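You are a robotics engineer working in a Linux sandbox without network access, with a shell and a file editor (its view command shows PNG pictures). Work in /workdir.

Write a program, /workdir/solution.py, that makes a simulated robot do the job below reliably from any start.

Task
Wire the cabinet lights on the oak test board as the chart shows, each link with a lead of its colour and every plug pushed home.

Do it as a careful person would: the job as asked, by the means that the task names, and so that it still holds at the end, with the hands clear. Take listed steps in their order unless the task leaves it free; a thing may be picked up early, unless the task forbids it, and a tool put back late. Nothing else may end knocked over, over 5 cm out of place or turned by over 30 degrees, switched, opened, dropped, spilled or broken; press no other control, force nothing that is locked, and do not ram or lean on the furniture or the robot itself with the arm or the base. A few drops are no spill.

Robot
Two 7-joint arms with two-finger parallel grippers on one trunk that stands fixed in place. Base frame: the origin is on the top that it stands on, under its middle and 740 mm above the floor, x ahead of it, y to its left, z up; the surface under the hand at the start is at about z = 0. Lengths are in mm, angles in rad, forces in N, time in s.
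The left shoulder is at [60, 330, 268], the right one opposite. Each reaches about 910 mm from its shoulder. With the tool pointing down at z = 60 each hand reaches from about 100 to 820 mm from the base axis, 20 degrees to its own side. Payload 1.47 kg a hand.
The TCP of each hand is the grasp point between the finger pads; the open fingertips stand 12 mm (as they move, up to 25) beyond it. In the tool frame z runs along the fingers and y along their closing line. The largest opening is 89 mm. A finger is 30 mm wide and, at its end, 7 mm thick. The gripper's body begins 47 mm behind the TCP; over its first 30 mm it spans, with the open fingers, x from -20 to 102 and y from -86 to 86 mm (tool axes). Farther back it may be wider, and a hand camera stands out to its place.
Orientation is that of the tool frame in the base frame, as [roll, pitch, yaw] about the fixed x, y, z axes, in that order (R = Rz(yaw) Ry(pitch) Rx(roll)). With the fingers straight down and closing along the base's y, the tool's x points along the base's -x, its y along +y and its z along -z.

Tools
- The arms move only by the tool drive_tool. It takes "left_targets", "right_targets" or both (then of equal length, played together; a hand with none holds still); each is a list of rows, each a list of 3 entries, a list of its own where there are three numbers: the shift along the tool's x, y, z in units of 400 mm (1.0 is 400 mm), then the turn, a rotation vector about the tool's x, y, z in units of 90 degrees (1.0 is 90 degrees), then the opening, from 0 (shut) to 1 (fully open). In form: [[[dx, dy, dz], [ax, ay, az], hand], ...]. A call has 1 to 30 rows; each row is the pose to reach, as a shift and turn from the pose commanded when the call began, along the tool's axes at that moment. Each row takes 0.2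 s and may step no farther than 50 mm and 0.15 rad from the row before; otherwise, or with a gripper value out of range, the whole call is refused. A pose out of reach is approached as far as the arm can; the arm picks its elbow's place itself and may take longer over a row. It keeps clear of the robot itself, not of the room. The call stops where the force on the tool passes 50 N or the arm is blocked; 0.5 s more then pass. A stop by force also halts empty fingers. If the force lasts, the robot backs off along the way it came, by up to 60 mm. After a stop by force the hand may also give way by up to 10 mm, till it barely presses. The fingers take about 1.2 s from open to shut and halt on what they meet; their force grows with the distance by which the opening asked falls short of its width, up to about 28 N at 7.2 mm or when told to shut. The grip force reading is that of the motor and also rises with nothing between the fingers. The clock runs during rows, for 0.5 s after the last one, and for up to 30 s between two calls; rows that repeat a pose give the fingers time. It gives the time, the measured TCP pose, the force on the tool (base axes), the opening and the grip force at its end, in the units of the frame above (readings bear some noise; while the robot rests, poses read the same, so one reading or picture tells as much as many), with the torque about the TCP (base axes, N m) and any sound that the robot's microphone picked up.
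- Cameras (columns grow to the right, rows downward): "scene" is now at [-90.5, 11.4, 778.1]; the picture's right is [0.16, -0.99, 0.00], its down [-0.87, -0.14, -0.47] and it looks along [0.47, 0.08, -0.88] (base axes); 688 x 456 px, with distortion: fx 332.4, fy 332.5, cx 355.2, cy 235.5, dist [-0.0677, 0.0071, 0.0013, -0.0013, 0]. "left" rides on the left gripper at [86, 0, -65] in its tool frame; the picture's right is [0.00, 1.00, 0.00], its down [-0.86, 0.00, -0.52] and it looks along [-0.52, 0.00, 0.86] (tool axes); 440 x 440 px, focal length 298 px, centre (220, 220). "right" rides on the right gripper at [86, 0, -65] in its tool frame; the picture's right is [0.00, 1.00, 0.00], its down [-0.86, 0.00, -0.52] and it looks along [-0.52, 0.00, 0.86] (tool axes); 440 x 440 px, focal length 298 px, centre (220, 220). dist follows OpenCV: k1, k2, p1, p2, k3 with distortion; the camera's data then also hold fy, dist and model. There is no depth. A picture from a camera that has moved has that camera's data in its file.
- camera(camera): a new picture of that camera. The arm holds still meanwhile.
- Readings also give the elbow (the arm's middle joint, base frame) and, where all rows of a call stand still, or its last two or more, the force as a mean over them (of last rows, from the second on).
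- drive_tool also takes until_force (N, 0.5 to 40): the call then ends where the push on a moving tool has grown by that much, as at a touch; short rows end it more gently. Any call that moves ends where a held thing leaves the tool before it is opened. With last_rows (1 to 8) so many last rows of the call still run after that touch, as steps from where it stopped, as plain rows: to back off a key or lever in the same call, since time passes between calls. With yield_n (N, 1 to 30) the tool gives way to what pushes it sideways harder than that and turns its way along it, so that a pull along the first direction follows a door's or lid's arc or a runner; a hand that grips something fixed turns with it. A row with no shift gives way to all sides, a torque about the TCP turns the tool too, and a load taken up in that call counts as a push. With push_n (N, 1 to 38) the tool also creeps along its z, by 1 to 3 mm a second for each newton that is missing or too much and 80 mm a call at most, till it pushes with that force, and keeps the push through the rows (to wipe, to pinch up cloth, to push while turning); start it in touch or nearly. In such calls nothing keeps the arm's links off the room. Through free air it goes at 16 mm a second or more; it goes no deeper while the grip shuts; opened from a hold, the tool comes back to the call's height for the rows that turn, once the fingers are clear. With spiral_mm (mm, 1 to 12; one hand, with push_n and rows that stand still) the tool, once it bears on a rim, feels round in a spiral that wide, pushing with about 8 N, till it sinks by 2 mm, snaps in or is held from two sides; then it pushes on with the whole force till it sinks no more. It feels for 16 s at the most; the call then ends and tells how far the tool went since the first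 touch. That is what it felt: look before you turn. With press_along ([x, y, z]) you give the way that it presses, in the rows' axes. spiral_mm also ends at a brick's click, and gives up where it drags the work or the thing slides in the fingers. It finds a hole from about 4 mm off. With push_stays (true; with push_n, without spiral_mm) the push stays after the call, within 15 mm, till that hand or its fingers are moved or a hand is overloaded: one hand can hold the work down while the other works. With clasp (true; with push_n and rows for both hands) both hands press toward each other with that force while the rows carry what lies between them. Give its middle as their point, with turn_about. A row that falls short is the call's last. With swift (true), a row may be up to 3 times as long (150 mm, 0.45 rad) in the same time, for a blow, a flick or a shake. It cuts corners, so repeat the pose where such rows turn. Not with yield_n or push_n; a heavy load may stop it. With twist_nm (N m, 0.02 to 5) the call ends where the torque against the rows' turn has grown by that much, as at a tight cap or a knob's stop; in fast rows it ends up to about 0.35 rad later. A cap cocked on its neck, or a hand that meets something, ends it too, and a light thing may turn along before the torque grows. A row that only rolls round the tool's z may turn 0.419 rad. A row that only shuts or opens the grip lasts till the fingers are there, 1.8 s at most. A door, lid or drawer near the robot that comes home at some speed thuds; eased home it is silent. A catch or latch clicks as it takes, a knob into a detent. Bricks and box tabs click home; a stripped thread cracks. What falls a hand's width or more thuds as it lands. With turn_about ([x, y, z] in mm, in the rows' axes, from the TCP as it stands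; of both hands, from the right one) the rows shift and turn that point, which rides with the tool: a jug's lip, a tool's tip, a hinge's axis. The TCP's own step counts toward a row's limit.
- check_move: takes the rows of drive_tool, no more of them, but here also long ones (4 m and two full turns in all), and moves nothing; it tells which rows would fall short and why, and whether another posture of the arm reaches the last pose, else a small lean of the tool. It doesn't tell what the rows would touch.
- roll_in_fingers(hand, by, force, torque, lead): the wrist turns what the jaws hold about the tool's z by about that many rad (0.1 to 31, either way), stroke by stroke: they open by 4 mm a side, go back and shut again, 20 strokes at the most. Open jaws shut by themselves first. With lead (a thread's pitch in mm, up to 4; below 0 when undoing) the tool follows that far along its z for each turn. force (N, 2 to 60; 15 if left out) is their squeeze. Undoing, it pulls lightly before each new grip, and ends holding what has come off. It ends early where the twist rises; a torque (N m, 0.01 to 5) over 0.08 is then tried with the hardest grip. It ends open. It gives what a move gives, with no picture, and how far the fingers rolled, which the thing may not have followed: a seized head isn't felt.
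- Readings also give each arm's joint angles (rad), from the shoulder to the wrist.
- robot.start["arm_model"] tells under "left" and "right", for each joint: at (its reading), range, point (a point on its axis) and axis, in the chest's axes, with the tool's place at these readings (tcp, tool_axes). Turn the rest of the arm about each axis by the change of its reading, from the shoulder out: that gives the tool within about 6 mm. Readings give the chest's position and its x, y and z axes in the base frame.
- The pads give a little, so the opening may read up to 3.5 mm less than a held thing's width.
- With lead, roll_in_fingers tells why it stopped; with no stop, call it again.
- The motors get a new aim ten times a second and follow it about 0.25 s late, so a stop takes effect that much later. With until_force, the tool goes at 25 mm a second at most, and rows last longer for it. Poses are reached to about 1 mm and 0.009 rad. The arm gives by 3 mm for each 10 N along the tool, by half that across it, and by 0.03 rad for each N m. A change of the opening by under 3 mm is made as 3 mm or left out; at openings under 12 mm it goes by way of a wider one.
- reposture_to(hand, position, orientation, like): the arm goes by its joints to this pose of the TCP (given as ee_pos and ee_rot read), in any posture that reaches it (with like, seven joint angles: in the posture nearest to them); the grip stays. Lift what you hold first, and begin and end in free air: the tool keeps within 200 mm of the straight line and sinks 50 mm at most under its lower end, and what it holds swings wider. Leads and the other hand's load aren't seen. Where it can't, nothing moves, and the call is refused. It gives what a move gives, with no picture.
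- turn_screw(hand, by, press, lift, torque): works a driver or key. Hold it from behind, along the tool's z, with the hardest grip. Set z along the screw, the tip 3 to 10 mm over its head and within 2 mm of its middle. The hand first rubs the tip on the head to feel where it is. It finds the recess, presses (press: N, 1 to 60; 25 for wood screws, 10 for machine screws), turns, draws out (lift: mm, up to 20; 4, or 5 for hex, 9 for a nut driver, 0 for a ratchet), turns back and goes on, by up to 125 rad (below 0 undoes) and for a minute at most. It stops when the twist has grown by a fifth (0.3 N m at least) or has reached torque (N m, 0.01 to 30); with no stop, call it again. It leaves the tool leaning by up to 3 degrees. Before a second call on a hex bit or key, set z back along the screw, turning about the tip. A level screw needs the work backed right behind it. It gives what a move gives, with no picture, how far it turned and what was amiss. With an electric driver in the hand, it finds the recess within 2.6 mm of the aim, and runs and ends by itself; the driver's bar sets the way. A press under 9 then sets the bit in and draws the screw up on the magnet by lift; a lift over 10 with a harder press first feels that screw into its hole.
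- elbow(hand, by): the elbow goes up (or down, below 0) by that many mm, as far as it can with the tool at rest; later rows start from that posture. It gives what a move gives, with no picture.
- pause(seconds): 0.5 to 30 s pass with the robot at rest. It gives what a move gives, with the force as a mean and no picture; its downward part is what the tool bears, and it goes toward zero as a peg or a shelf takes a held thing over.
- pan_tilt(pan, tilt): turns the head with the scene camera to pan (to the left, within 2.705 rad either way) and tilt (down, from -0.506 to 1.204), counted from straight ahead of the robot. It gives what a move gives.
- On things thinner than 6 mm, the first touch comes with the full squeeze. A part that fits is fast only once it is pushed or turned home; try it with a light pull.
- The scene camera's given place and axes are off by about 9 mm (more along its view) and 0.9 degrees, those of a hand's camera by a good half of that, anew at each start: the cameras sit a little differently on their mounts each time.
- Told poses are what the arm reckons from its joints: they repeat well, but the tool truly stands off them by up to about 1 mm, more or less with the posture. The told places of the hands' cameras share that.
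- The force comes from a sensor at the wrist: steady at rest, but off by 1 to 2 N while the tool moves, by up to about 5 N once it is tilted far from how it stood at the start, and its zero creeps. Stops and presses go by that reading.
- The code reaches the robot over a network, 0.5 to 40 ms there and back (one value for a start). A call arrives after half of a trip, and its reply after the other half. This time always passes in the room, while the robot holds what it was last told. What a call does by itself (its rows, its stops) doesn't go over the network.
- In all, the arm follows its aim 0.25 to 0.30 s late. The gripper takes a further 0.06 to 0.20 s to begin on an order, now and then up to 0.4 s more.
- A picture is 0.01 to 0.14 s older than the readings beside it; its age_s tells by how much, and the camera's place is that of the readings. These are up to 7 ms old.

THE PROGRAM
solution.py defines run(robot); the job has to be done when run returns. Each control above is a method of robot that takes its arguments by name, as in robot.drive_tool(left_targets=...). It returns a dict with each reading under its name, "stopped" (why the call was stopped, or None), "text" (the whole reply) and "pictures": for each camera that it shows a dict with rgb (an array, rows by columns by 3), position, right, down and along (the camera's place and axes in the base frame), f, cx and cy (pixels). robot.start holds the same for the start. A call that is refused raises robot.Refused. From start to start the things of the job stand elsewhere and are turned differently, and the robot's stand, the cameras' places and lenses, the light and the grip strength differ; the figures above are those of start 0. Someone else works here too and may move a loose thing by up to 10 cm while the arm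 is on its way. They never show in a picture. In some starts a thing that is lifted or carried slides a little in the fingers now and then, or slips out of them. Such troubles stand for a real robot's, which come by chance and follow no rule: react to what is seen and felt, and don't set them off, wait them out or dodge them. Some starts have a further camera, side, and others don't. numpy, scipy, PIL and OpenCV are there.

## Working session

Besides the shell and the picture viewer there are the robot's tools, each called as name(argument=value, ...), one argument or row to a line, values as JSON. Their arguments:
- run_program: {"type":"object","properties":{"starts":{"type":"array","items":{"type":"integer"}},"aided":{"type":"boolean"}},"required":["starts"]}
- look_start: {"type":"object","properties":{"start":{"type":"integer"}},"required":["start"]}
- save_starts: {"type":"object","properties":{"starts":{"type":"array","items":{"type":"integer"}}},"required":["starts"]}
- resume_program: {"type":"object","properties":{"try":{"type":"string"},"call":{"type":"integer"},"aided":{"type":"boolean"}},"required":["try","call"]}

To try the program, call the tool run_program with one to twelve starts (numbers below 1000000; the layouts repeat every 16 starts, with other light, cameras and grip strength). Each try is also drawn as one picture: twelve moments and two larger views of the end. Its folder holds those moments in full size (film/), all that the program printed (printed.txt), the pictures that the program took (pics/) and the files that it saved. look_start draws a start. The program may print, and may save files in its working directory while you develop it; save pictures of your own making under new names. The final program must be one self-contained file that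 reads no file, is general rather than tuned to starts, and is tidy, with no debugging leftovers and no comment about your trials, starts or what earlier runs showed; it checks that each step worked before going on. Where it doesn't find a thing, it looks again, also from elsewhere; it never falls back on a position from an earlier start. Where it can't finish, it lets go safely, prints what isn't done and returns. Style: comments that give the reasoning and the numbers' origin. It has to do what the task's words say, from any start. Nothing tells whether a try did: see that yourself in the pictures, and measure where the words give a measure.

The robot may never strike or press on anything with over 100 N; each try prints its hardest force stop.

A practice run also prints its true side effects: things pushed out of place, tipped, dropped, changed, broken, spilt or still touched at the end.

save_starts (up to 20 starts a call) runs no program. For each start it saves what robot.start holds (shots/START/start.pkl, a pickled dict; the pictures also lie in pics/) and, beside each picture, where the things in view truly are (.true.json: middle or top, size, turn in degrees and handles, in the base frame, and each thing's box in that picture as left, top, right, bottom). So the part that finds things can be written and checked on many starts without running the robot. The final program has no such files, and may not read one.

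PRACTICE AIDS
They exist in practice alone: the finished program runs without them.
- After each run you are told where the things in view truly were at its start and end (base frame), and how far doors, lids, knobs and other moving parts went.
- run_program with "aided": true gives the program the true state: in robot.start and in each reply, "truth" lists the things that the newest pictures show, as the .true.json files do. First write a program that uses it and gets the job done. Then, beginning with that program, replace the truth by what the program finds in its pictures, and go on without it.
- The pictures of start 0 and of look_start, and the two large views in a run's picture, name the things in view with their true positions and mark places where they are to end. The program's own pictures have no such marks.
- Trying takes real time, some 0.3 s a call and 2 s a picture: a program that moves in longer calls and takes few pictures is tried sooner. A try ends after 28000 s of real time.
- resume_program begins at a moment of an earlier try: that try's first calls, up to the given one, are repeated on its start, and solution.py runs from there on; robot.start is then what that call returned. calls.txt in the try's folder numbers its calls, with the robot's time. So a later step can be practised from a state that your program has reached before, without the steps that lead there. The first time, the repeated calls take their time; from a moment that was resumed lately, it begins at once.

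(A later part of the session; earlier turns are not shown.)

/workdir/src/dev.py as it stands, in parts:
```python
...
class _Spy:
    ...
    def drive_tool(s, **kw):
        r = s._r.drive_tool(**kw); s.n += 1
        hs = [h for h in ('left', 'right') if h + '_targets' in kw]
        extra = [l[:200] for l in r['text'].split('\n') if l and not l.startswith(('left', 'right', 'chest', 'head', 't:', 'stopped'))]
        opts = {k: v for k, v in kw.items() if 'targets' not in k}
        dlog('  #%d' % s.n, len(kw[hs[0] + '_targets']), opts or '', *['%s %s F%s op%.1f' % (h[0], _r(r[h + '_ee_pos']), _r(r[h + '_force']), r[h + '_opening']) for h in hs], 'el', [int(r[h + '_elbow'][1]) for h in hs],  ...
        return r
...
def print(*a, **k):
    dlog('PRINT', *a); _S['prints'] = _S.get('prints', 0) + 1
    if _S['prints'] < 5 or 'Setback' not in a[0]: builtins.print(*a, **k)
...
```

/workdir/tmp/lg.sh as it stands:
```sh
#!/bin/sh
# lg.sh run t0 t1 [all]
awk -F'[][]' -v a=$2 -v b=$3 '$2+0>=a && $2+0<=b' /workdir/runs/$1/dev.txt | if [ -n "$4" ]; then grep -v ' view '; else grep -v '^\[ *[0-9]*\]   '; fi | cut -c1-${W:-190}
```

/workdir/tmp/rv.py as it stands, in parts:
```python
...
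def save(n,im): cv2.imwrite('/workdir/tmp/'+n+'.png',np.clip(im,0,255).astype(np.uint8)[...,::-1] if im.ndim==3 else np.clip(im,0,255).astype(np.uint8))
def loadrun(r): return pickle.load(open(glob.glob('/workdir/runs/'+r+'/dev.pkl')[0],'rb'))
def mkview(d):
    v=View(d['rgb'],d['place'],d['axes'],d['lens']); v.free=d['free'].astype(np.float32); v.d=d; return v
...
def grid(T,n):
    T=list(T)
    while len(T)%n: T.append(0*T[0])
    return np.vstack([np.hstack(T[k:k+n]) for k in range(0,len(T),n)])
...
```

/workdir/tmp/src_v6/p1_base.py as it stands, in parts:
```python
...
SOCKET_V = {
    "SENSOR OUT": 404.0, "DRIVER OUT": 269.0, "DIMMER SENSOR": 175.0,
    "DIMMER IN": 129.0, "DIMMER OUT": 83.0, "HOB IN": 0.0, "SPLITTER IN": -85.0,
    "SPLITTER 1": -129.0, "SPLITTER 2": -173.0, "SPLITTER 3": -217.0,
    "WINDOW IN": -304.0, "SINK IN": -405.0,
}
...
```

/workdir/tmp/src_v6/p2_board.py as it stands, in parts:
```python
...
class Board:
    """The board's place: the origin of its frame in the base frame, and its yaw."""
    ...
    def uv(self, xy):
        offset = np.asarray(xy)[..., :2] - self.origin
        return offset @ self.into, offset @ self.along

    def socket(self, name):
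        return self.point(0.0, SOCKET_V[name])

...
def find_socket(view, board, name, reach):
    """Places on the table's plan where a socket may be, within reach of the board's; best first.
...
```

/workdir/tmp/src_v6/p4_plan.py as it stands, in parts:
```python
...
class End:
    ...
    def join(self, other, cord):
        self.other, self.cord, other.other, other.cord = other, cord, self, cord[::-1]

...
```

View /workdir/tmp/a1.png

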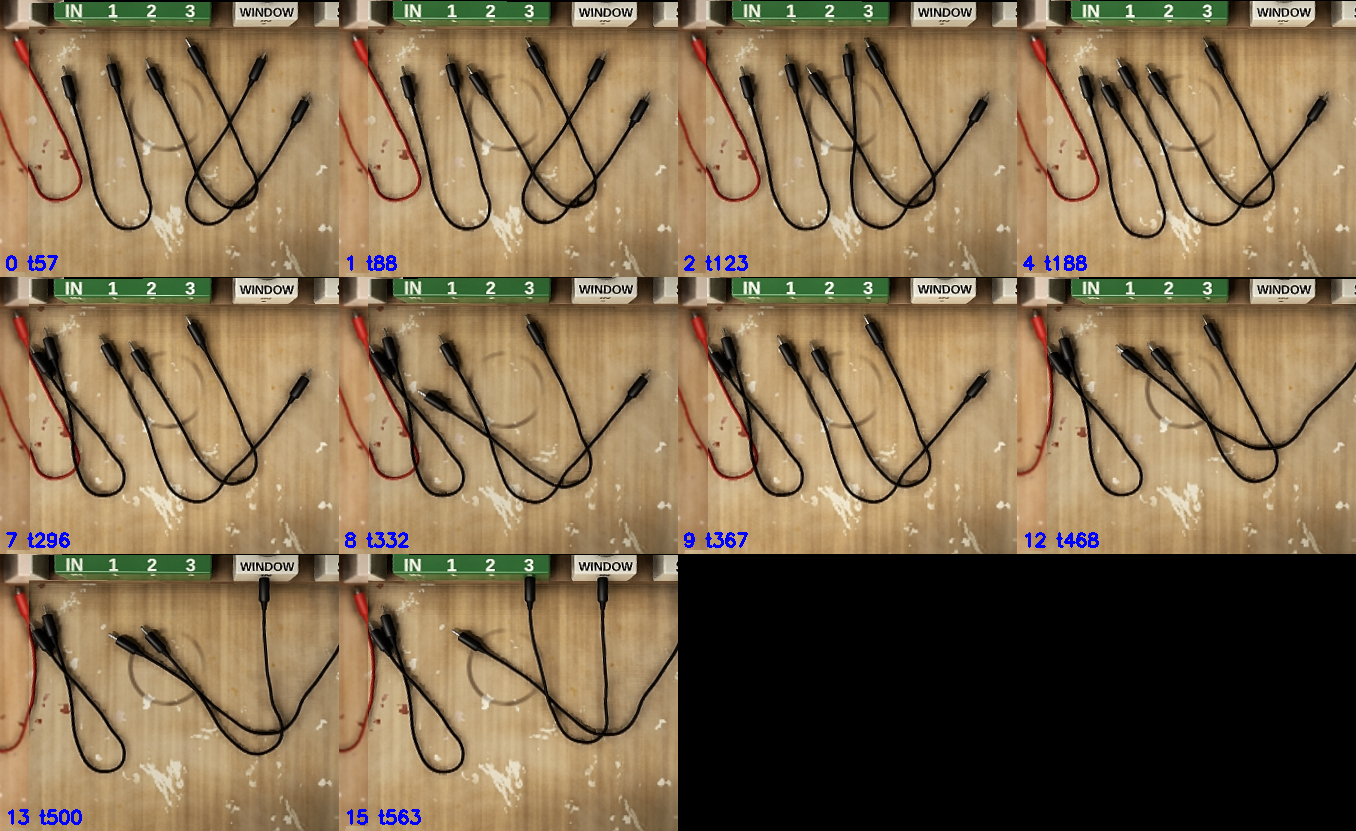

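```bash
cd /workdir && grep SURVEY runs/028_start202/dev.txt | sed -n 20,32p | cut -c1-150; python3 tmp/rv.py 028_start202 '[5,6,20,21,22,23,24,25,26,27,28,29]' '(20,-420)' nodraw
```

```text
[  687] SURVEY 19 r2(462,-57,18|1.26) b6(432,-95,15|1.09) b7(415,-86,38|0.94)
[  713] SURVEY 20 r2(440,-24,0|1.15) b6(433,-95,15|1.07) b7(418,-84,32|0.99)
[  736] SURVEY 21 r2(440,-24,0|1.15) b6(392,-127,28|1.01) b7(376,-124,51|0.94)
[  758] SURVEY 22 r2(440,-24,0|1.13) b6(394,-170,47|0.87) b7(373,-168,60|0.93)
[  791] SURVEY 23 b6(394,-170,45|0.90) b7(372,-168,61|0.98)
[  826] SURVEY 24 b6(394,-169,36|0.93) b7(371,-167,57|0.96)
[  848] SURVEY 25 b6(379,-221,45|0.89) b7(361,-217,63|0.90)
[  870] SURVEY 26 b6(356,-287,45|0.87) b7(323,-288,63|1.02)
[  890] SURVEY 27 b6(358,-290,17|0.80) b7(322,-286,63|1.03)
[  916] SURVEY 28 b6(365,-284,27|0.87) b7(323,-287,63|0.99) b8(421,-227,42|1.11)
[  939] SURVEY 29 b6(357,-290,-144|0.89) b7(324,-287,61|1.06) b8(421,-229,45|1.19)
[  964] SURVEY 30 b6(364,-290,54|0.82) b7(323,-287,61|0.99) b8(423,-231,49|1.16)
[  984] SURVEY 31 b6(366,-291,57|0.86) b7(327,-290,57|0.89) b8(422,-233,50|1.16)
```

View /workdir/tmp/a.png

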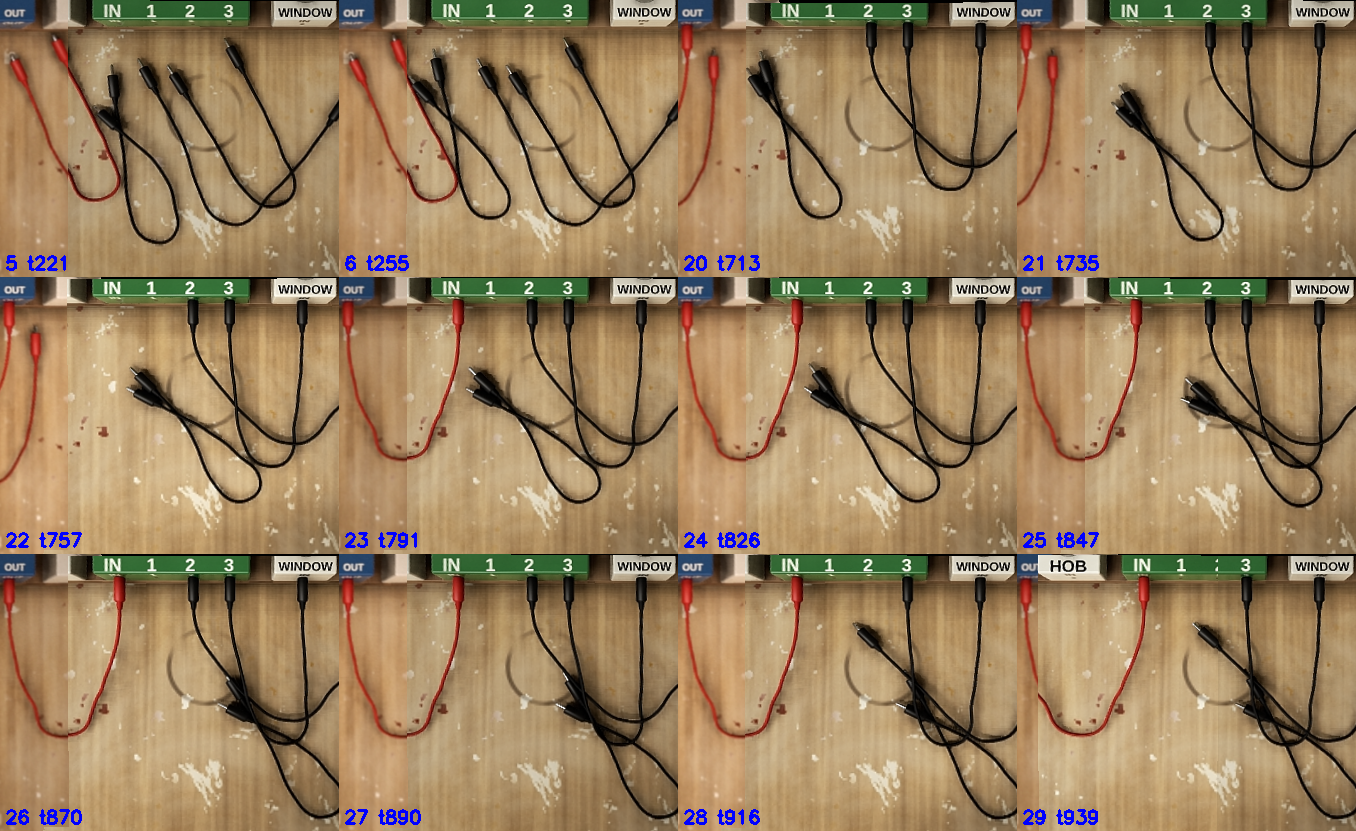

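```bash
cd /workdir && cat > tmp/t1.py <<'EOF'
import sys; sys.argv=['x']
exec(open('/workdir/tmp/rv.py').read().split("if __name__")[0])
D=loadrun('028_start202')
V=[mkview(d) for d in D['views'][:36]]
b=Board([487.5,-64.6],0.0)
for g in range(4):
    vs=V[8*g+2:8*g+8]
    print('go',g)
    for v in vs:
        out=[]
        for name,sv in SOCKET_V.items():
            if abs(sv-b.uv(v.place)[1])<95:
                out.append((name,[np.round(p-b.socket(name),1).tolist() for p in find_socket(v,b,name,4.0)]))
        print(' ',v.d['hand'],np.round(v.place),out)
save('a',grid([v.rgb for v in V[2:8]],3))
EOF
python3 tmp/t1.py; W=230 tmp/lg.sh 028_start193 0 2000 | grep -nE "PRINT|UNPLUG|PRESSED DRIVER|DRIVER"
```

```text
go 0
  left [331. 270. 137.] [('SENSOR OUT', []), ('DRIVER OUT', [])]
  right [ 338. -105.  132.] [('HOB IN', [[-0.3, -0.9]]), ('SPLITTER IN', [[-0.1, 0.5]]), ('SPLITTER 1', [[-0.3, 0.8]])]
  left [334. 109. 137.] [('DIMMER SENSOR', [[1.4, 1.4]]), ('DIMMER IN', [[1.3, 1.6]]), ('DIMMER OUT', [])]
  right [ 339. -239.  132.] [('SPLITTER IN', [[0.3, -0.3]]), ('SPLITTER 1', [[0.2, -0.2]]), ('SPLITTER 2', [[0.2, -0.1]]), ('SPLITTER 3', [[0.1, -0.0]])]
  left [336. -44. 137.] [('DIMMER OUT', [[1.0, 1.1]]), ('HOB IN', [[0.8, 0.6]])]
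  right [ 344. -416.  131.] [('WINDOW IN', [[-0.1, -0.0]]), ('SINK IN', [[-0.2, -0.6]])]
go 1
  left [331. 269. 137.] [('SENSOR OUT', []), ('DRIVER OUT', [])]
  right [ 337. -108.  131.] [('HOB IN', [[-0.2, -1.1]]), ('SPLITTER IN', [[-0.1, 0.4]]), ('SPLITTER 1', [[-0.2, 0.6]])]
  left [334. 107. 137.] [('DIMMER SENSOR', [[1.0, 1.3]]), ('DIMMER IN', [[0.9, 1.6]]), ('DIMMER OUT', [])]
  right [ 339. -240.  132.] [('SPLITTER IN', [[0.2, 0.1]]), ('SPLITTER 1', [[0.2, 0.3]]), ('SPLITTER 2', [[0.2, 0.5]]), ('SPLITTER 3', [[0.2, 0.5]])]
  left [336. -46. 138.] [('DIMMER OUT', [[1.1, 1.1]]), ('HOB IN', [[0.9, 0.5]])]
  right [ 342. -418.  131.] [('WINDOW IN', [[-0.2, -0.1]]), ('SINK IN', [[-0.2, -0.5]])]
go 2
  left [335. 271. 138.] [('SENSOR OUT', []), ('DRIVER OUT', [])]
  right [ 338. -105.  132.] [('HOB IN', [[-0.1, -0.8]]), ('SPLITTER IN', [[0.2, 0.4]]), ('SPLITTER 1', [[0.2, 0.5]])]
  left [335. 109. 136.] [('DIMMER SENSOR', [[0.4, 1.2]]), ('DIMMER IN', [[0.5, 1.7]]), ('DIMMER OUT', [])]
  right [ 340. -238.  131.] [('SPLITTER IN', [[-0.1, -0.2]]), ('SPLITTER 1', [[-0.2, -0.0]]), ('SPLITTER 2', [[-0.0, 0.2]]), ('SPLITTER 3', [[-0.1, 0.4]])]
  left [337. -45. 137.] [('DIMMER OUT', [[1.0, 1.0]]), ('HOB IN', [[0.8, 0.5]])]
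  right [ 340. -416.  133.] [('WINDOW IN', [[-0.0, 0.2]]), ('SINK IN', [[0.0, -0.4]])]
go 3
  left [339. 274. 139.] [('SENSOR OUT', [[0.9, 0.7]]), ('DRIVER OUT', [[0.7, 1.5]])]
  right [ 339. -103.  131.] [('HOB IN', [[0.1, -0.9]]), ('SPLITTER IN', [[0.2, 0.4]]), ('SPLITTER 1', [[0.1, 0.5]])]
  left [340. 112. 136.] [('DRIVER OUT', [[1.0, 0.8]]), ('DIMMER SENSOR', [[0.9, 1.2]]), ('DIMMER IN', [[0.9, 1.6]]), ('DIMMER OUT', [[0.9, 1.8]])]
  right [ 340. -236.  131.] [('SPLITTER IN', [[0.2, -0.1]]), ('SPLITTER 1', [[0.1, 0.1]]), ('SPLITTER 2', [[0.1, 0.3]]), ('SPLITTER 3', [[0.1, 0.4]])]
  left [339. -44. 137.] [('DIMMER OUT', [[1.0, 0.7]]), ('HOB IN', [[0.8, 0.3]])]
  right [ 339. -413.  132.] [('WINDOW IN', [[0.3, 0.0]]), ('SINK IN', [[0.2, -0.7]])]
47:[  199] MOVE r5 -> DRIVER OUT call 162
51:[  247] PRESSED DRIVER OUT left u -47.9 opening 7.2 
52:[  253] PRINT Setback: DRIVER OUT: the plug didn't snap in.
54:[  255] PRINT The plug in DRIVER OUT is not home.
55:[  255] UNPLUG DRIVER OUT
76:[  372] MOVE r5 -> DRIVER OUT call 240
80:[  420] PRESSED DRIVER OUT left u -53.1 opening 6.0 
81:[  426] PRINT Setback: DRIVER OUT: the plug didn't snap in.
83:[  428] PRINT The plug in DRIVER OUT is not home.
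84:[  428] UNPLUG DRIVER OUT
85:[  436] PRINT Setback: the fingers have no plug between them.
136:[  703] MOVE r5 -> DRIVER OUT call 394
140:[  749] PRESSED DRIVER OUT left u -47.9 opening 7.2 
141:[  755] PRINT Setback: DRIVER OUT: the plug didn't snap in.
143:[  757] PRINT The plug in DRIVER OUT is not home.
144:[  757] UNPLUG DRIVER OUT
147:[  780] MOVE r5 -> DRIVER OUT call 427
151:[  806] PLUGGED DRIVER OUT left
154:[  837] PRESSED DRIVER OUT left u -48.1 opening 6.0 
166:[  992] PRINT All links are plugged as the chart shows.
```

View /workdir/tmp/a.png

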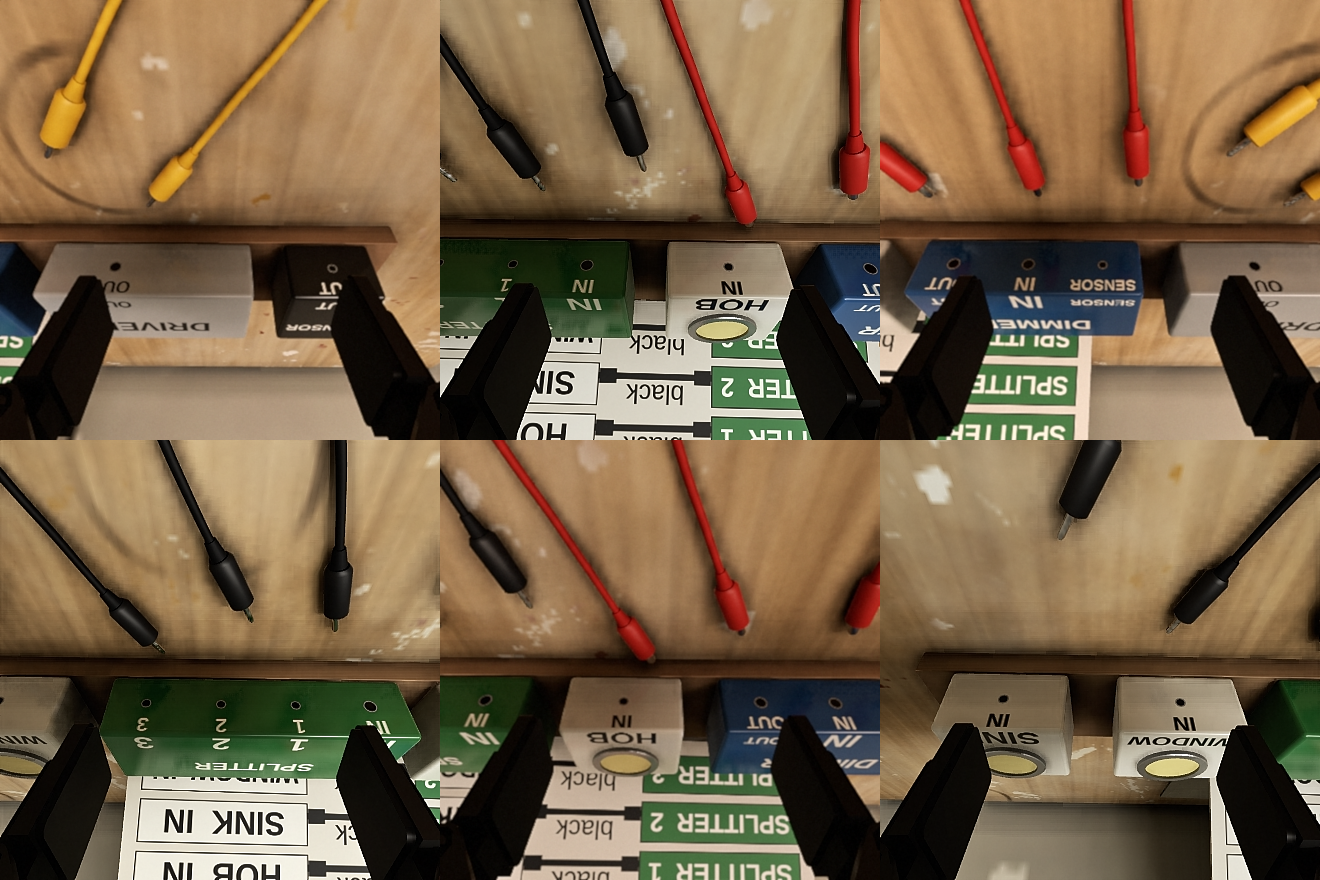

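```bash
cd /workdir && grep -E "BOARD|CAL" runs/028_start193/dev.txt; for r in "205 256" "378 440" "708 757" "785 808"; do W=250 tmp/lg.sh 028_start193 $r all | grep -v SURVEY; echo; done | sed 's/the force on the tool/F/'
```

```text
[    6] CAL left 0.95 [0.36, -0.086, 4.44, 0.002, -0.006, 0.004, -0.007]
[    6] CAL right 0.94 [-2.492, -1.477, -6.204, 0.004, 0.008, -0.003, 0.295]
[   14] BOARD True [491.2, -62.7] [([488.7, -64.2], -0.06), ([487.0, -64.5], -0.05)]
[  206]   shift [-0.9, 0.5]
[  206]   #168 13 {'until_force': 3.0} l [352.6, 166.2, 25.3] F[-0.3, -0.2, 0.3] op22.8 el [305] stopped in row 11 (left hand): touch 
[  209] DOWN left [352.2, 165.9] 58.6 along -8.0 open 23 height 0.3
[  209]   #169 1  l [352.6, 166.2, 25.3] F[-0.6, -0.5, 0.2] op12.0 el [305]  
[  210] TOOK over 18.8 opening 12.0
[  210]   #170 14 {'until_force': 7.0} l [449.0, 205.0, 54.8] F[-0.5, -0.4, -0.2] op12.0 el [315]  
[  218]   #171 17 {'until_force': 3.0} l [459.3, 204.8, 55.3] F[-0.6, -0.5, 0.3] op12.0 el [315] stopped in row 12 (left hand): touch 
[  221]   #172 10 {'push_n': 25.0, 'press_along': [1, 0, 0], 'spiral_mm': 5.0} l [464.3, 206.0, 55.9] F[-3.6, -1.4, -12.8] op12.0 el [317]  ['the left tool went since the first touch: [3.2, 1.1, 0.7]']
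[  238]   #173 1  l [464.4, 206.0, 55.9] F[-0.4, -0.5, 0.1] op18.0 el [317]  
[  240]   #174 5 {'until_force': 4.0} l [447.2, 204.3, 46.2] F[-0.3, -0.5, -0.2] op17.6 el [315]  
[  241]   #175 2 {'until_force': 4.0} l [442.1, 205.5, 39.5] F[-0.3, -0.5, -0.2] op17.6 el [315]  
[  242]   #176 1  l [440.8, 205.8, 39.1] F[-0.7, -0.2, -0.2] op7.2 el [313]  
[  244]   #177 15 {'push_n': 18.0, 'press_along': [1, 0, 0], 'yield_n': 1.0} l [441.1, 205.3, 36.6] F[-17.8, -0.5, 0.1] op7.2 el [313]  
[  247] PRESSED DRIVER OUT left u -47.9 opening 7.2 
[  247]   #178 1  l [441.1, 205.3, 36.9] F[-0.3, -0.6, -0.1] op22.8 el [313]  
[  249]   #179 4 {'until_force': 5.0} l [451.0, 205.8, 119.6] F[-0.4, -0.5, -0.3] op22.8 el [313]  
[  252]   #180 1 {'until_force': 5.0} l [440.3, 205.1, 114.7] F[-0.3, -0.5, -0.2] op22.8 el [314]  
[  253] PRINT Setback: DRIVER OUT: the plug didn't snap in.
[  253]   #181 7  l [333.3, 152.4, 340.5] F[-0.5, -0.5, -0.1] op88.8 r [330.7, -298.4, 339.9] F[0.3, -0.1, 0.2] op88.8 el [334, -338]  
[  255] PRINT The plug in DRIVER OUT is not home.
[  255] UNPLUG DRIVER OUT
[  255]   #184 8  l [466.8, 205.0, 79.4] F[-0.3, -0.6, -0.1] op22.8 r [330.8, -298.6, 339.9] F[0.1, -0.1, 0.3] op88.8 el [315, -338]  

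[  379]   shift [-0.0, 0.0]
[  379]   #246 13 {'until_force': 3.0} l [410.5, 202.8, 25.4] F[-0.1, -0.1, -0.6] op22.8 el [308] stopped in row 11 (left hand): touch 
[  381] DOWN left [410.7, 202.6] 26.8 along -8.0 open 23 height 0.4
[  381]   #247 1  l [410.5, 202.9, 25.5] F[-0.2, -0.1, -0.5] op12.8 el [308]  
[  383] TOOK over 19.0 opening 12.8
[  383]   #248 10 {'until_force': 7.0} l [448.5, 204.8, 54.3] F[-0.4, 0.2, -1.2] op12.8 el [309]  
[  388]   #249 18 {'until_force': 3.0} l [458.0, 204.8, 55.2] F[-0.3, -0.5, -0.6] op12.8 el [309] stopped in row 10 (left hand): touch 
[  390]   #250 10 {'push_n': 25.0, 'press_along': [1, 0, 0], 'spiral_mm': 5.0} l [464.5, 204.7, 54.8] F[-4.7, 4.1, -11.8] op12.0 el [310]  ['the left tool went since the first touch: [4.2, -0.2, -0.2]']
[  408]   #251 1  l [464.5, 204.8, 54.8] F[-0.2, -0.2, -0.9] op17.6 el [310]  
[  409]   #252 5 {'until_force': 4.0} l [447.1, 200.3, 46.0] F[-0.3, -0.2, -0.7] op18.0 el [308]  
[  411]   #253 2 {'until_force': 4.0} l [441.5, 205.3, 39.8] F[-0.4, -0.5, -0.7] op18.0 el [308]  
[  412]   #254 1  l [441.6, 205.2, 39.8] F[-0.1, -0.6, -0.7] op11.5 el [308]  
[  413]   #255 1  l [441.6, 205.2, 39.8] F[-0.3, -0.2, -0.6] op17.6 el [308]  
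[  414]   #256 2 {'until_force': 4.0} l [434.7, 204.9, 39.5] F[-0.1, -0.2, -0.8] op17.6 el [308]  
[  415]   #257 1  l [434.8, 204.9, 39.4] F[0.0, -0.4, -0.9] op6.0 el [308]  
[  416]   #258 15 {'push_n': 18.0, 'press_along': [1, 0, 0], 'yield_n': 1.0} l [435.9, 204.9, 32.9] F[-17.7, -1.2, -0.9] op6.0 el [307]  
[  420] PRESSED DRIVER OUT left u -53.1 opening 6.0 
[  420]   #259 1  l [435.8, 204.9, 32.9] F[-0.3, -0.4, -0.9] op22.8 el [307]  
[  421]   #260 5 {'until_force': 5.0} l [445.9, 204.8, 121.4] F[-0.4, -0.1, -0.9] op22.8 el [315]  
[  425]   #261 1 {'until_force': 5.0} l [435.4, 205.1, 115.0] F[-0.3, -0.3, -1.1] op22.8 el [316]  
[  426] PRINT Setback: DRIVER OUT: the plug didn't snap in.
[  426]   #262 7  l [334.0, 151.1, 340.8] F[-0.5, 0.0, -0.9] op88.8 r [330.9, -298.7, 339.9] F[0.5, -0.2, -0.2] op88.8 el [354, -340]  
[  428] PRINT The plug in DRIVER OUT is not home.
[  428] UNPLUG DRIVER OUT
[  428]   #265 8  l [466.9, 205.2, 79.4] F[-0.2, -0.4, -0.5] op22.8 r [331.0, -298.8, 339.9] F[0.2, -0.1, 0.3] op88.8 el [311, -340]  
[  433]   #266 5 {'until_force': 4.0} l [467.2, 204.7, 54.7] F[-0.3, -0.3, -0.8] op22.8 el [308]  
[  435]   #267 1  l [467.2, 204.7, 54.7] F[-0.5, -0.2, -0.8] op0.0 el [308]  
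[  436] PRINT Setback: the fingers have no plug between them.
[  436]   #268 1  l [467.2, 204.8, 54.7] F[-0.3, -0.2, -0.9] op22.8 el [308]  
[  437]   #269 4 {'until_force': 5.0} l [467.3, 204.8, 115.1] F[-0.3, -0.3, -0.7] op22.8 el [314]  
[  440]   #270 6 {'until_force': 5.0} l [467.6, 205.2, 230.8] F[-0.2, -0.2, -0.8] op22.8 el [320]  

[  708]   shift [0.0, 0.0]
[  708] CLOSE [465.3, 216.1] 18.7 1.13 hindrance 38.25
[  708]   #398 5  l [457.7, 214.2, 46.3] F[-0.3, -0.8, -0.5] op22.3 el [312]  
[  709]   shift [-0.0, 0.0]
[  709]   #400 13 {'until_force': 3.0} l [458.4, 212.4, 25.6] F[-0.5, -0.6, 0.0] op22.3 el [309] stopped in row 12 (left hand): touch 
[  712] DOWN left [457.7, 213.5] 18.7 along -8.0 open 23 height 0.6
[  712]   #401 1  l [458.3, 213.6, 25.5] F[-0.4, -0.7, -0.4] op12.8 el [310]  
[  713] TOOK over 19.0 opening 12.8
[  713]   #402 11 {'until_force': 7.0} l [448.9, 204.5, 55.0] F[-0.4, -0.9, -0.6] op12.8 el [311]  
[  720]   #403 17 {'until_force': 3.0} l [459.1, 204.5, 55.2] F[-0.6, -0.8, -0.7] op12.8 el [310] stopped in row 11 (left hand): touch 
[  723]   #404 10 {'push_n': 25.0, 'press_along': [1, 0, 0], 'spiral_mm': 5.0} l [465.6, 204.5, 55.8] F[-5.9, 1.4, -1.7] op12.0 el [311]  ['the left tool went since the first touch: [4.2, -0.1, 0.5]']
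[  740]   #405 1  l [465.7, 204.5, 55.9] F[-0.6, -0.7, -0.4] op17.6 el [311]  
[  741]   #406 5 {'until_force': 4.0} l [444.5, 203.1, 40.9] F[-0.6, -0.4, -0.4] op18.0 el [308]  
[  743]   #407 1 {'until_force': 4.0} l [440.8, 204.9, 39.7] F[-0.6, -0.7, -0.6] op18.0 el [308]  
[  744]   #408 1  l [440.7, 205.0, 39.5] F[-0.8, -0.5, -0.4] op7.2 el [308]  
[  745]   #409 15 {'push_n': 18.0, 'press_along': [1, 0, 0], 'yield_n': 1.0} l [441.1, 205.1, 35.8] F[-17.9, -0.7, 0.2] op7.2 el [309]  
[  749] PRESSED DRIVER OUT left u -47.9 opening 7.2 
[  749]   #410 1  l [441.1, 205.1, 35.9] F[-0.7, -0.6, -0.5] op22.8 el [307]  
[  750]   #411 4 {'until_force': 5.0} l [449.9, 205.8, 120.2] F[-0.8, -0.7, -0.5] op22.8 el [315]  
[  754]   #412 1 {'until_force': 5.0} l [440.9, 205.1, 114.4] F[-0.7, -0.7, -0.5] op22.8 el [315]  
[  755] PRINT Setback: DRIVER OUT: the plug didn't snap in.
[  755]   #413 7  l [333.1, 151.6, 340.5] F[-1.0, -0.4, -0.5] op88.8 r [330.7, -298.5, 339.6] F[-0.1, 0.0, -0.4] op88.3 el [350, -338]  
[  757] PRINT The plug in DRIVER OUT is not home.
[  757] UNPLUG DRIVER OUT
[  757]   #416 8  l [467.2, 204.3, 79.3] F[-0.9, -0.6, -0.6] op22.8 r [330.7, -298.6, 339.7] F[0.0, 0.2, -0.5] op88.3 el [312, -338]  

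[  786]   shift [-0.0, 0.0]
[  786]   #433 13 {'until_force': 3.0} l [392.0, 203.0, 25.6] F[-0.7, -0.6, -0.1] op22.8 el [310] stopped in row 12 (left hand): touch 
[  789] DOWN left [391.4, 203.6] 32.3 along -8.0 open 23 height 0.6
[  789]   #434 1  l [391.9, 203.1, 25.6] F[-1.0, -0.4, -0.4] op12.8 el [310]  
[  790] TOOK over 19.1 opening 12.8
[  790]   #435 11 {'until_force': 7.0} l [448.6, 205.5, 54.6] F[-1.0, -0.4, -0.6] op12.8 el [312]  
[  795]   #436 18 {'until_force': 3.0} l [458.6, 204.7, 55.0] F[-1.1, -0.9, -0.1] op12.8 el [311] stopped in row 10 (left hand): touch 
[  798]   #437 10 {'push_n': 25.0, 'press_along': [1, 0, 0], 'spiral_mm': 5.0} l [470.1, 204.8, 55.9] F[-2.3, -0.7, -0.2] op12.8 el [310] stopped in row 10 (left hand): it sank and bears again, or is held from two sides ['the left tool went since the
[  802]   #438 1  l [470.1, 204.9, 55.9] F[-1.0, -0.5, -0.7] op23.2 el [311]  
[  804]   #439 3 {'until_force': 5.0} l [469.6, 204.4, 114.9] F[-0.8, -0.4, -0.7] op23.2 el [314]  
[  806] PLUGGED DRIVER OUT left
[  806]   #440 7  l [331.6, 152.1, 339.4] F[-1.1, -0.2, -0.7] op88.8 r [330.7, -298.5, 339.6] F[0.1, 0.2, -0.2] op88.3 el [344, -338]  
[  808]   #443 9  l [441.1, 340.2, 79.5] F[-0.9, -0.2, -0.4] op22.8 r [330.7, -298.6, 339.7] F[0.1, 0.1, -0.4] op88.3 el [331, -338]  
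```

```bash
cd /workdir && cat > tmp/t2.py <<'EOF'
import re,glob,ast
import numpy as np
SV={"SENSOR OUT": 404.0, "DRIVER OUT": 269.0, "DIMMER SENSOR": 175.0,"DIMMER IN": 129.0, "DIMMER OUT": 83.0, "HOB IN": 0.0, "SPLITTER IN": -85.0,"SPLITTER 1": -129.0, "SPLITTER 2": -173.0, "SPLITTER 3": -217.0,"WINDOW IN": -304.0, "SINK IN": -405.0}
RED=("DRIVER OUT","DIMMER IN","DIMMER OUT","SPLITTER IN")
import sys
R=[]
for f in sorted(sum([glob.glob('/workdir/runs/%s_*/dev.txt'%r) for r in sys.argv[1:]],[])):
    L=open(f).read().split('\n'); B=None
    for i,l in enumerate(L):
        if 'BOARD True' in l: B=ast.literal_eval(l[l.index('[(['):])
        m=re.search(r'MOVE \w+ -> (.*) call',l)
        if m: sock=m.group(1)
        m=re.search(r'DOWN (\w+) .*\] (\S+) along (\S+) open (\d+) height (\S+)',l)
        if m: hand,yaw,along,op,h=m.group(1),*map(float,m.groups()[1:])
        m=re.search(r'TOOK over (\S+) opening (\S+)',l)
        if m: over,opn=map(float,m.groups())
        if 'spiral_mm' in l and '#' in l:
            p=lambda s:np.array(eval(re.search(r' [lr] (\[.*?\])',s).group(1)))
            a,b=p(L[i-1]),p(l); o=B[hand=='right'][0]
            t=int(L[i+1][1:6])-int(l[1:6])
            nxt=' '.join(L[i:i+3]); ok=t<12
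            pin=10 if sock in RED else 14
            R.append((f.split('/')[3],sock,hand,along,op,h,opn,round(a[0]-o[0]-(along-14-pin),1),round(b[0]-o[0]-(along-14-pin),1),np.round(b[1:]-a[1:],1).tolist(),t,yaw,'PRESSED' in ' '.join(L[i:i+12]).split('PLUGGED')[0]))
for r in R:
    if r[-1] or r[-3]>9: print(r)
for red in (1,0):
    S=[r for r in R if (r[1] in RED)==red]; print(red,len(S),sum(r[-1] for r in S))
    G=[r for r in S if not r[-1]]
    print(np.percentile([r[7] for r in G],[0,10,50,90,100]),np.percentile([r[8] for r in G],[0,10,50,90,100]),np.percentile([r[10] for r in G],[0,10,50,90,100]))
    print('dy',np.percentile([r[9][0] for r in G],[0,10,50,90,100]),'dz',np.percentile([r[9][1] for r in G],[0,10,50,90,100]))
EOF
python3 tmp/t2.py 024 026 028; grep -h "spiral_mm" runs/028_start192/dev.txt | cut -c80-330
```

```text
('024_start100', 'DRIVER OUT', 'left', -7.0, 23.0, 0.4, 12.8, np.float64(0.1), np.float64(11.4), [-1.1, 2.0], 12, 41.8, False)
('024_start102', 'DIMMER IN', 'left', -7.0, 23.0, 0.6, 12.7, np.float64(3.8), np.float64(10.6), [-0.1, 0.9], 17, 6.7, False)
('024_start102', 'SPLITTER 1', 'right', -7.0, 23.0, 0.3, 12.7, np.float64(13.1), np.float64(23.4), [0.1, 0.6], 4, -7.6, True)
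('024_start105', 'SINK IN', 'right', -7.0, 23.0, 0.2, 12.7, np.float64(12.2), np.float64(23.7), [-1.0, 0.7], 3, -26.0, True)
('024_start105', 'HOB IN', 'right', -7.0, 23.0, 0.3, 12.7, np.float64(13.6), np.float64(23.9), [0.1, 0.6], 3, 3.7, True)
('024_start105', 'DRIVER OUT', 'left', -7.0, 23.0, 0.0, 12.0, np.float64(4.0), np.float64(14.8), [-0.9, 1.6], 11, 2.3, False)
('024_start106', 'SINK IN', 'right', -7.0, 23.0, 0.3, 12.9, np.float64(15.1), np.float64(22.8), [0.1, 0.5], 3, -35.2, True)
('024_start106', 'SINK IN', 'right', -7.0, 23.0, 0.3, 11.8, np.float64(14.1), np.float64(25.3), [-1.0, 1.1], 4, -36.9, True)
('024_start106', 'SPLITTER 2', 'right', -7.0, 23.0, 0.3, 11.8, np.float64(11.2), np.float64(20.1), [0.8, 1.8], 3, 27.7, True)
('024_start106', 'SPLITTER 2', 'right', -7.0, 23.0, 0.6, 12.9, np.float64(11.3), np.float64(19.8), [0.7, 1.0], 3, 50.3, True)
('024_start106', 'HOB IN', 'right', -7.0, 23.0, 0.4, 12.9, np.float64(11.6), np.float64(21.6), [-0.8, 1.8], 3, 5.5, True)
('024_start106', 'HOB IN', 'right', -7.0, 23.0, 0.3, 12.9, np.float64(14.3), np.float64(25.3), [-0.1, 0.6], 3, -14.1, True)
('024_start107', 'HOB IN', 'right', -7.0, 23.0, 0.4, 12.9, np.float64(4.3), np.float64(10.2), [-1.5, 2.9], 4, 17.7, True)
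('024_start107', 'HOB IN', 'right', -7.0, 23.0, 0.5, 12.5, np.float64(2.7), np.float64(13.2), [-1.0, 1.5], 4, 20.0, True)
('024_start107', 'HOB IN', 'right', -7.0, 23.0, 0.5, 12.9, np.float64(1.3), np.float64(11.8), [-1.0, -0.4], 3, 34.4, True)
('024_start107', 'HOB IN', 'right', -7.0, 23.0, 0.3, 12.9, np.float64(3.9), np.float64(14.1), [-0.3, 0.9], 3, 18.7, True)
('024_start107', 'HOB IN', 'right', -7.0, 23.0, 0.6, 12.5, np.float64(3.0), np.float64(12.5), [-0.3, -0.6], 4, 22.8, True)
('024_start96', 'SPLITTER 2', 'right', -7.0, 23.0, -0.1, 12.8, np.float64(14.7), np.float64(25.4), [-0.1, 0.6], 4, -0.6, True)
('024_start96', 'SPLITTER 1', 'right', -7.0, 23.0, -0.1, 12.8, np.float64(15.8), np.float64(25.4), [0.3, 0.5], 3, -47.3, True)
('024_start97', 'SPLITTER 2', 'right', -7.0, 23.0, -0.3, 12.9, np.float64(13.7), np.float64(24.3), [0.5, 0.8], 3, -1.4, True)
('024_start98', 'SPLITTER 1', 'right', -7.0, 23.0, 0.4, 12.9, np.float64(12.4), np.float64(22.6), [-0.1, 0.5], 3, 4.6, True)
('024_start98', 'WINDOW IN', 'right', -7.0, 23.0, 0.7, 12.9, np.float64(11.5), np.float64(22.4), [-0.4, 1.2], 3, -17.3, True)
('024_start99', 'SPLITTER 1', 'right', -7.0, 23.0, 0.4, 12.7, np.float64(9.5), np.float64(18.2), [0.3, 0.8], 3, 5.2, True)
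('024_start99', 'SPLITTER 1', 'right', -7.0, 23.0, 0.5, 12.7, np.float64(13.0), np.float64(23.6), [0.1, 0.4], 3, -50.4, True)
('026_start108', 'DIMMER IN', 'left', -14.0, 23.0, 3.6, 12.0, np.float64(-4.8), np.float64(5.6), [0.0, -0.2], 5, -42.7, True)
('026_start109', 'DIMMER OUT', 'left', -8.0, 23.0, 0.2, 12.7, np.float64(1.4), np.float64(12.8), [0.0, 0.4], 11, -16.4, False)
('026_start109', 'DIMMER IN', 'left', -8.0, 23.0, 0.1, 12.7, np.float64(0.9), np.float64(8.7), [0.6, 2.7], 5, 28.6, True)
('026_start110', 'DIMMER OUT', 'left', -8.0, 23.0, 0.0, 12.9, np.float64(-1.3), np.float64(5.5), [0.1, 1.4], 17, -20.4, True)
('026_start119', 'DIMMER OUT', 'left', -8.0, 23.0, 0.3, 12.8, np.float64(5.5), np.float64(15.5), [-0.2, 2.3], 6, -5.4, True)
('026_start122', 'SPLITTER 1', 'right', -8.0, 23.0, 0.7, 12.0, np.float64(-2.3), np.float64(-1.7), [-2.8, 4.5], 18, 33.7, False)
('026_start123', 'DIMMER IN', 'left', -8.0, 23.0, 0.0, 12.7, np.float64(1.5), np.float64(8.0), [-0.5, -0.3], 17, -16.4, True)
('026_start123', 'SPLITTER 3', 'right', -8.0, 23.0, 4.1, 12.0, np.float64(7.6), np.float64(22.9), [0.1, 2.0], 11, 70.4, False)
('026_start127', 'DRIVER OUT', 'left', -8.0, 23.0, 0.3, 12.9, np.float64(0.2), np.float64(12.2), [0.8, 1.6], 17, 17.3, False)
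('028_start193', 'DRIVER OUT', 'left', -8.0, 23.0, 0.3, 12.0, np.float64(2.6), np.float64(7.6), [1.2, 0.6], 17, 58.6, True)
('028_start193', 'DRIVER OUT', 'left', -8.0, 23.0, 0.4, 12.8, np.float64(1.3), np.float64(7.8), [-0.1, -0.4], 18, 26.8, True)
('028_start193', 'DRIVER OUT', 'left', -8.0, 23.0, 0.6, 12.8, np.float64(2.4), np.float64(8.9), [0.0, 0.6], 17, 18.7, True)
('028_start196', 'DRIVER OUT', 'left', -8.0, 23.0, 0.2, 12.7, np.float64(4.4), np.float64(15.7), [0.4, 0.4], 10, 33.7, False)
('028_start202', 'WINDOW IN', 'right', -8.0, 23.0, 3.9, 12.4, np.float64(3.5), np.float64(11.2), [0.5, 5.3], 4, 61.7, True)
('028_start205', 'DIMMER IN', 'left', -8.0, 23.0, 0.5, 13.0, np.float64(3.9), np.float64(11.5), [0.2, 2.2], 10, 30.0, True)
1 148 9
[-2.  -0.1  2.7  5.6  8.6] [ 9.4  10.68 13.6  17.24 19.6 ] [ 3.  3.  4.  6. 17.]
dy [-1.2 -0.5 -0.2  0.3  1.4] dz [-0.6 -0.2  0.7  1.3  2. ]
0 299 22
[-2.3   1.16  5.2  10.   14.8 ] [-1.7 15.  19.6 23.4 25.4] [ 3.  3.  3.  4. 18.]
dy [-2.8  -0.6   0.    0.54  1.5 ] dz [-1.4 -0.2  0.5  1.3  4.5]
l [470.3, 118.9, 55.2] F[-1.0, -0.1, -0.2] op12.8 el [333] stopped in row 10 (left hand): it sank and bears again, or is held from two sides ['the left tool went since the first touch: [8.8, -0.4, 0.6]', 'heard: snap']
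l [470.7, 165.5, 54.9] F[-1.2, 0.6, -0.9] op12.4 el [292] stopped in row 10 (left hand): it sank and bears again, or is held from two sides ['the left tool went since the first touch: [8.6, 0.0, 0.2]', 'heard: snap']
r [468.5, -370.0, 54.7] F[-2.1, 0.0, -0.3] op12.8 el [-326] stopped in row 10 (right hand): it sank and bears again, or is held from two sides ['the right tool went since the first touch: [14.5, -0.3, 0.4]', 'heard: snap']
r [471.0, -48.9, 60.1] F[0.0, 0.1, -0.6] op12.1 el [-270] stopped in row 10 (right hand): it sank and bears again, or is held from two sides ['the right tool went since the first touch: [12.7, 0.5, 1.0]', 'heard: snap']
l [470.4, 440.2, 55.0] F[-1.1, 0.1, -0.6] op12.8 el [341] stopped in row 10 (left hand): it sank and bears again, or is held from two sides ['the left tool went since the first touch: [11.1, 0.0, 0.2]', 'heard: snap']
r [469.1, 35.1, 54.4] F[0.6, 0.0, -1.3] op12.8 el [-261] stopped in row 10 (right hand): it sank and bears again, or is held from two sides ['the right tool went since the first touch: [13.4, 0.0, 0.3]', 'heard: snap']
r [470.4, -93.2, 55.9] F[-1.1, 0.0, -0.4] op12.1 el [-287] stopped in row 10 (right hand): it sank and bears again, or is held from two sides ['the right tool went since the first touch: [12.3, -0.2, 0.9]', 'heard: snap']
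l [470.5, 305.1, 55.1] F[-1.3, 0.6, 0.0] op12.8 el [323] stopped in row 10 (left hand): it sank and bears again, or is held from two sides ['the left tool went since the first touch: [8.7, -0.3, 0.1]', 'heard: snap']
l [469.9, 211.3, 54.7] F[-1.1, 0.7, -0.1] op12.4 el [303] stopped in row 10 (left hand): it sank and bears again, or is held from two sides ['the left tool went since the first touch: [10.9, -0.2, -0.2]', 'heard: snap']
r [467.5, -268.3, 54.5] F[-1.0, 0.0, -0.2] op12.8 el [-322] stopped in row 10 (right hand): it sank and bears again, or is held from two sides ['the right tool went since the first touch: [10.6, 0.3, -0.1]', 'heard: snap']
r [467.7, -181.4, 54.6] F[-1.0, 0.1, -0.2] op12.8 el [-310] stopped in row 10 (right hand): it sank and bears again, or is held from two sides ['the right tool went since the first touch: [11.2, -0.1, 0.4]', 'heard: snap']
r [469.1, -137.2, 55.0] F[-0.5, 0.0, -0.6] op12.8 el [-294] stopped in row 10 (right hand): it sank and bears again, or is held from two sides ['the right tool went since the first touch: [12.0, 0.0, -0.1]', 'heard: snap']
```

```bash
cd /workdir && cat src/explib.py src/e6.py src/e5.py; sed -n 168,174p runs/028_start193/calls.txt | cut -c1-200; ls runs/028_start193 | head
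```

```text
import numpy as np, cv2, time, pickle
from scipy.spatial.transform import Rotation as Rot
def down(yaw=0., tilt=0.):
    R0=np.array([[-1.,0,0],[0,1,0],[0,0,-1]])
    return Rot.from_euler('z',yaw).as_matrix()@Rot.from_euler('y',-tilt).as_matrix()@R0
class Bot:
    def __init__(s,robot):
        s.r=robot; s.last=robot.start; s.grip={h:robot.start[h+'_opening']/89 for h in('left','right')}
        s.log=[]
    def pose(s,h):
        return np.array(s.last[h+'_ee_pos'],float), Rot.from_euler('xyz',s.last[h+'_ee_rot']).as_matrix()
    def take(s,r,show=False):
        if 'left_ee_pos' in r: s.last=r
        if show: print(r['text'], list(r.get('pictures',{})))
        return r
    def rows(s,h,p,R,step=40,g=None,n=None):
        p0,R0=s.pose(h)
        if R is None: R=R0
        d=R0.T@(np.array(p,float)-p0); a=Rot.from_matrix(R0.T@R).as_rotvec()
        if n is None: n=max(1,int(np.ceil(max(np.linalg.norm(d)/step,np.linalg.norm(a)/0.13))))
        if g is not None: s.grip[h]=g
        return [[list(d*k/n/400),list(a*k/n/(np.pi/2)),min(1,s.grip[h])] for k in range(1,n+1)]
    def go(s,h,p,R=None,step=40,g=None,show=False,n=None,**kw):
        t=time.time()
        r=s.take(s.r.drive_tool(**{h+'_targets':s.rows(h,p,R,step,g,n)},**kw),show)
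        print(h,'go',np.round(p,1),'->',r[h+'_ee_pos'],r[h+'_ee_rot'],'F',r[h+'_force'],'op',r[h+'_opening'],r[h+'_gripper_force'],'stop',r['stopped'],'t',r['t'],'real %.1f'%(time.time()-t))
        return r
    def shut(s,h,g,show=False):
        s.grip[h]=g
        r=s.take(s.r.drive_tool(**{h+'_targets':[[[0,0,0],[0,0,0],g]]}),show)
        print(h,'grip',g,r[h+'_ee_pos'],'F',r[h+'_force'],'op',r[h+'_opening'],r[h+'_gripper_force'],r['stopped'],'t',r['t'])
        return r
    def cam(s,c,tag=''):
        t=time.time()
        r=s.r.camera(camera=c)
        s.take(r)
        s.log.append((tag,c,r['pictures'][c],{k:v for k,v in s.last.items() if k not in('pictures',)}))
        print('pic',len(s.log)-1,tag,c,'real %.1f'%(time.time()-t))
        return r
    def save(s): pickle.dump(s.log,open('log.pkl','wb'))
    def fine(s,h,p,R,n=3,tol=0.25):
        for i in range(n):
            p0,R0=s.pose(h)
            if np.linalg.norm(p0-p)<tol and Rot.from_matrix(R0.T@R).magnitude()<0.004: break
            s.go(h,p,R)
    def rel(s,h,d,n=1,show=False,**kw):
        p0,R0=s.pose(h); d=R0.T@np.array(d,float)
        r=s.take(s.r.drive_tool(**{h+'_targets':[[list(d*k/n/400),[0,0,0],s.grip[h]] for k in range(1,n+1)]},**kw),show)
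        extra=[l for l in r['text'].split('\n') if not l.startswith(('left','right','chest','head','t:'))]
        print(h,'rel',r[h+'_ee_pos'],r[h+'_ee_rot'],'F',r[h+'_force'],r[h+'_ft_torque'],'op',r[h+'_opening'],'t',r['t'],[e[:150] for e in extra],[k for k in r if not k.startswith(('left','right','chest','head'))][4:])
        return r
    def both(s,pl,Rl,pr,Rr,g=None):
        n=max(len(s.rows('left',pl,Rl,45)),len(s.rows('right',pr,Rr,45)))
        r=s.take(s.r.drive_tool(left_targets=s.rows('left',pl,Rl,g=g,n=n),right_targets=s.rows('right',pr,Rr,g=g,n=n)))
        print('both',r['left_ee_pos'],r['right_ee_pos'],r['left_elbow'],r['right_elbow'],r['left_joint angles'],r['right_joint angles'],r['stopped'])
    def grips(s,g):
        s.grip={'left':g,'right':g}
        row=[[[0,0,0],[0,0,0],g]]
        s.take(s.r.drive_tool(left_targets=row,right_targets=row))

def _work(self):
    self.calibrate(); self.locate_board(); self.survey()
    leads = [e for e in self.ends if self.ends.index(e) < self.ends.index(e.other)]
    groups = []
    for a, b in itertools.combinations(leads, 2):
        d = distance_to_course(a.cord, b.cord)
        if d.min() < 6:
            p = a.cord[d < 6]; c = (p.min(0) + p.max(0)) / 2
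            hand = self.hands[int(c[1] < 0)]
            idle = self.hands[hand is self.hands[0]]
            aside = idle.place; aside[1] = idle.side * max(idle.side * aside[1], HANDS_APART + 90 - hand.side * c[1])
            first = len(_V)
            for dx, dy, tilt in ((30, -90, 0), (30, 90, 0), (-50, 0, 0), (90, 0, -0.2)):
                hand.asked = 89.0
                try: self.arms.travel({hand: [(np.array([c[0] + dx, c[1] + dy, 170.]), tool_axes(0, tilt))] * 2, idle: [(aside, idle.axes)]})
                except Setback as s: print(s)
                hand.look()
            groups.append((self.ends.index(a), self.ends.index(b), list(range(first, len(_V)))))
            self.look_from([at_height(self.board.point(-156, -10 + h.side * 225), SURVEY_Z) for h in self.hands], tool_axes(0, SURVEY_TILT))
    _STATES[0]['groups'] = groups
Job.work = _work
def print(*a,**k): pass
def run(robot):
    b=Bot(robot)
    def cam(c,tag):
        r=b.cam(c,tag); b.log[-1][3]['truth']=r.get('truth')
    b.both([260,330,250],down(0,-0.3),[260,-330,250],down(0,-0.3))
    cam('scene','scene')
    for g in (1,0.6,0.3):
        b.grips(g); cam('left','fing'); cam('right','fing')
    b.both([383,230,313],down(0,-0.3),[383,-230,313],down(0,-0.3),g=1)
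    b.grips(1)
    cam('left','over'); cam('right','over')
    for yl,yr in ((380,-60),(230,-200),(80,-340)):
        b.both([470,yl,110],down(0,0.15),[470,yr,110],down(0,0.15))
        b.grips(1)
        cam('left','sock'); cam('right','sock')
    b.save()
168 209.2 s drive_tool
169 210.5 s drive_tool
170 218.4 s drive_tool
171 221.2 s drive_tool
172 238.3 s drive_tool
173 239.7 s drive_tool
174 241.4 s drive_tool
calls.txt
dev.pkl
dev.txt
film
film.png
pics
printed.txt
solution.py
```

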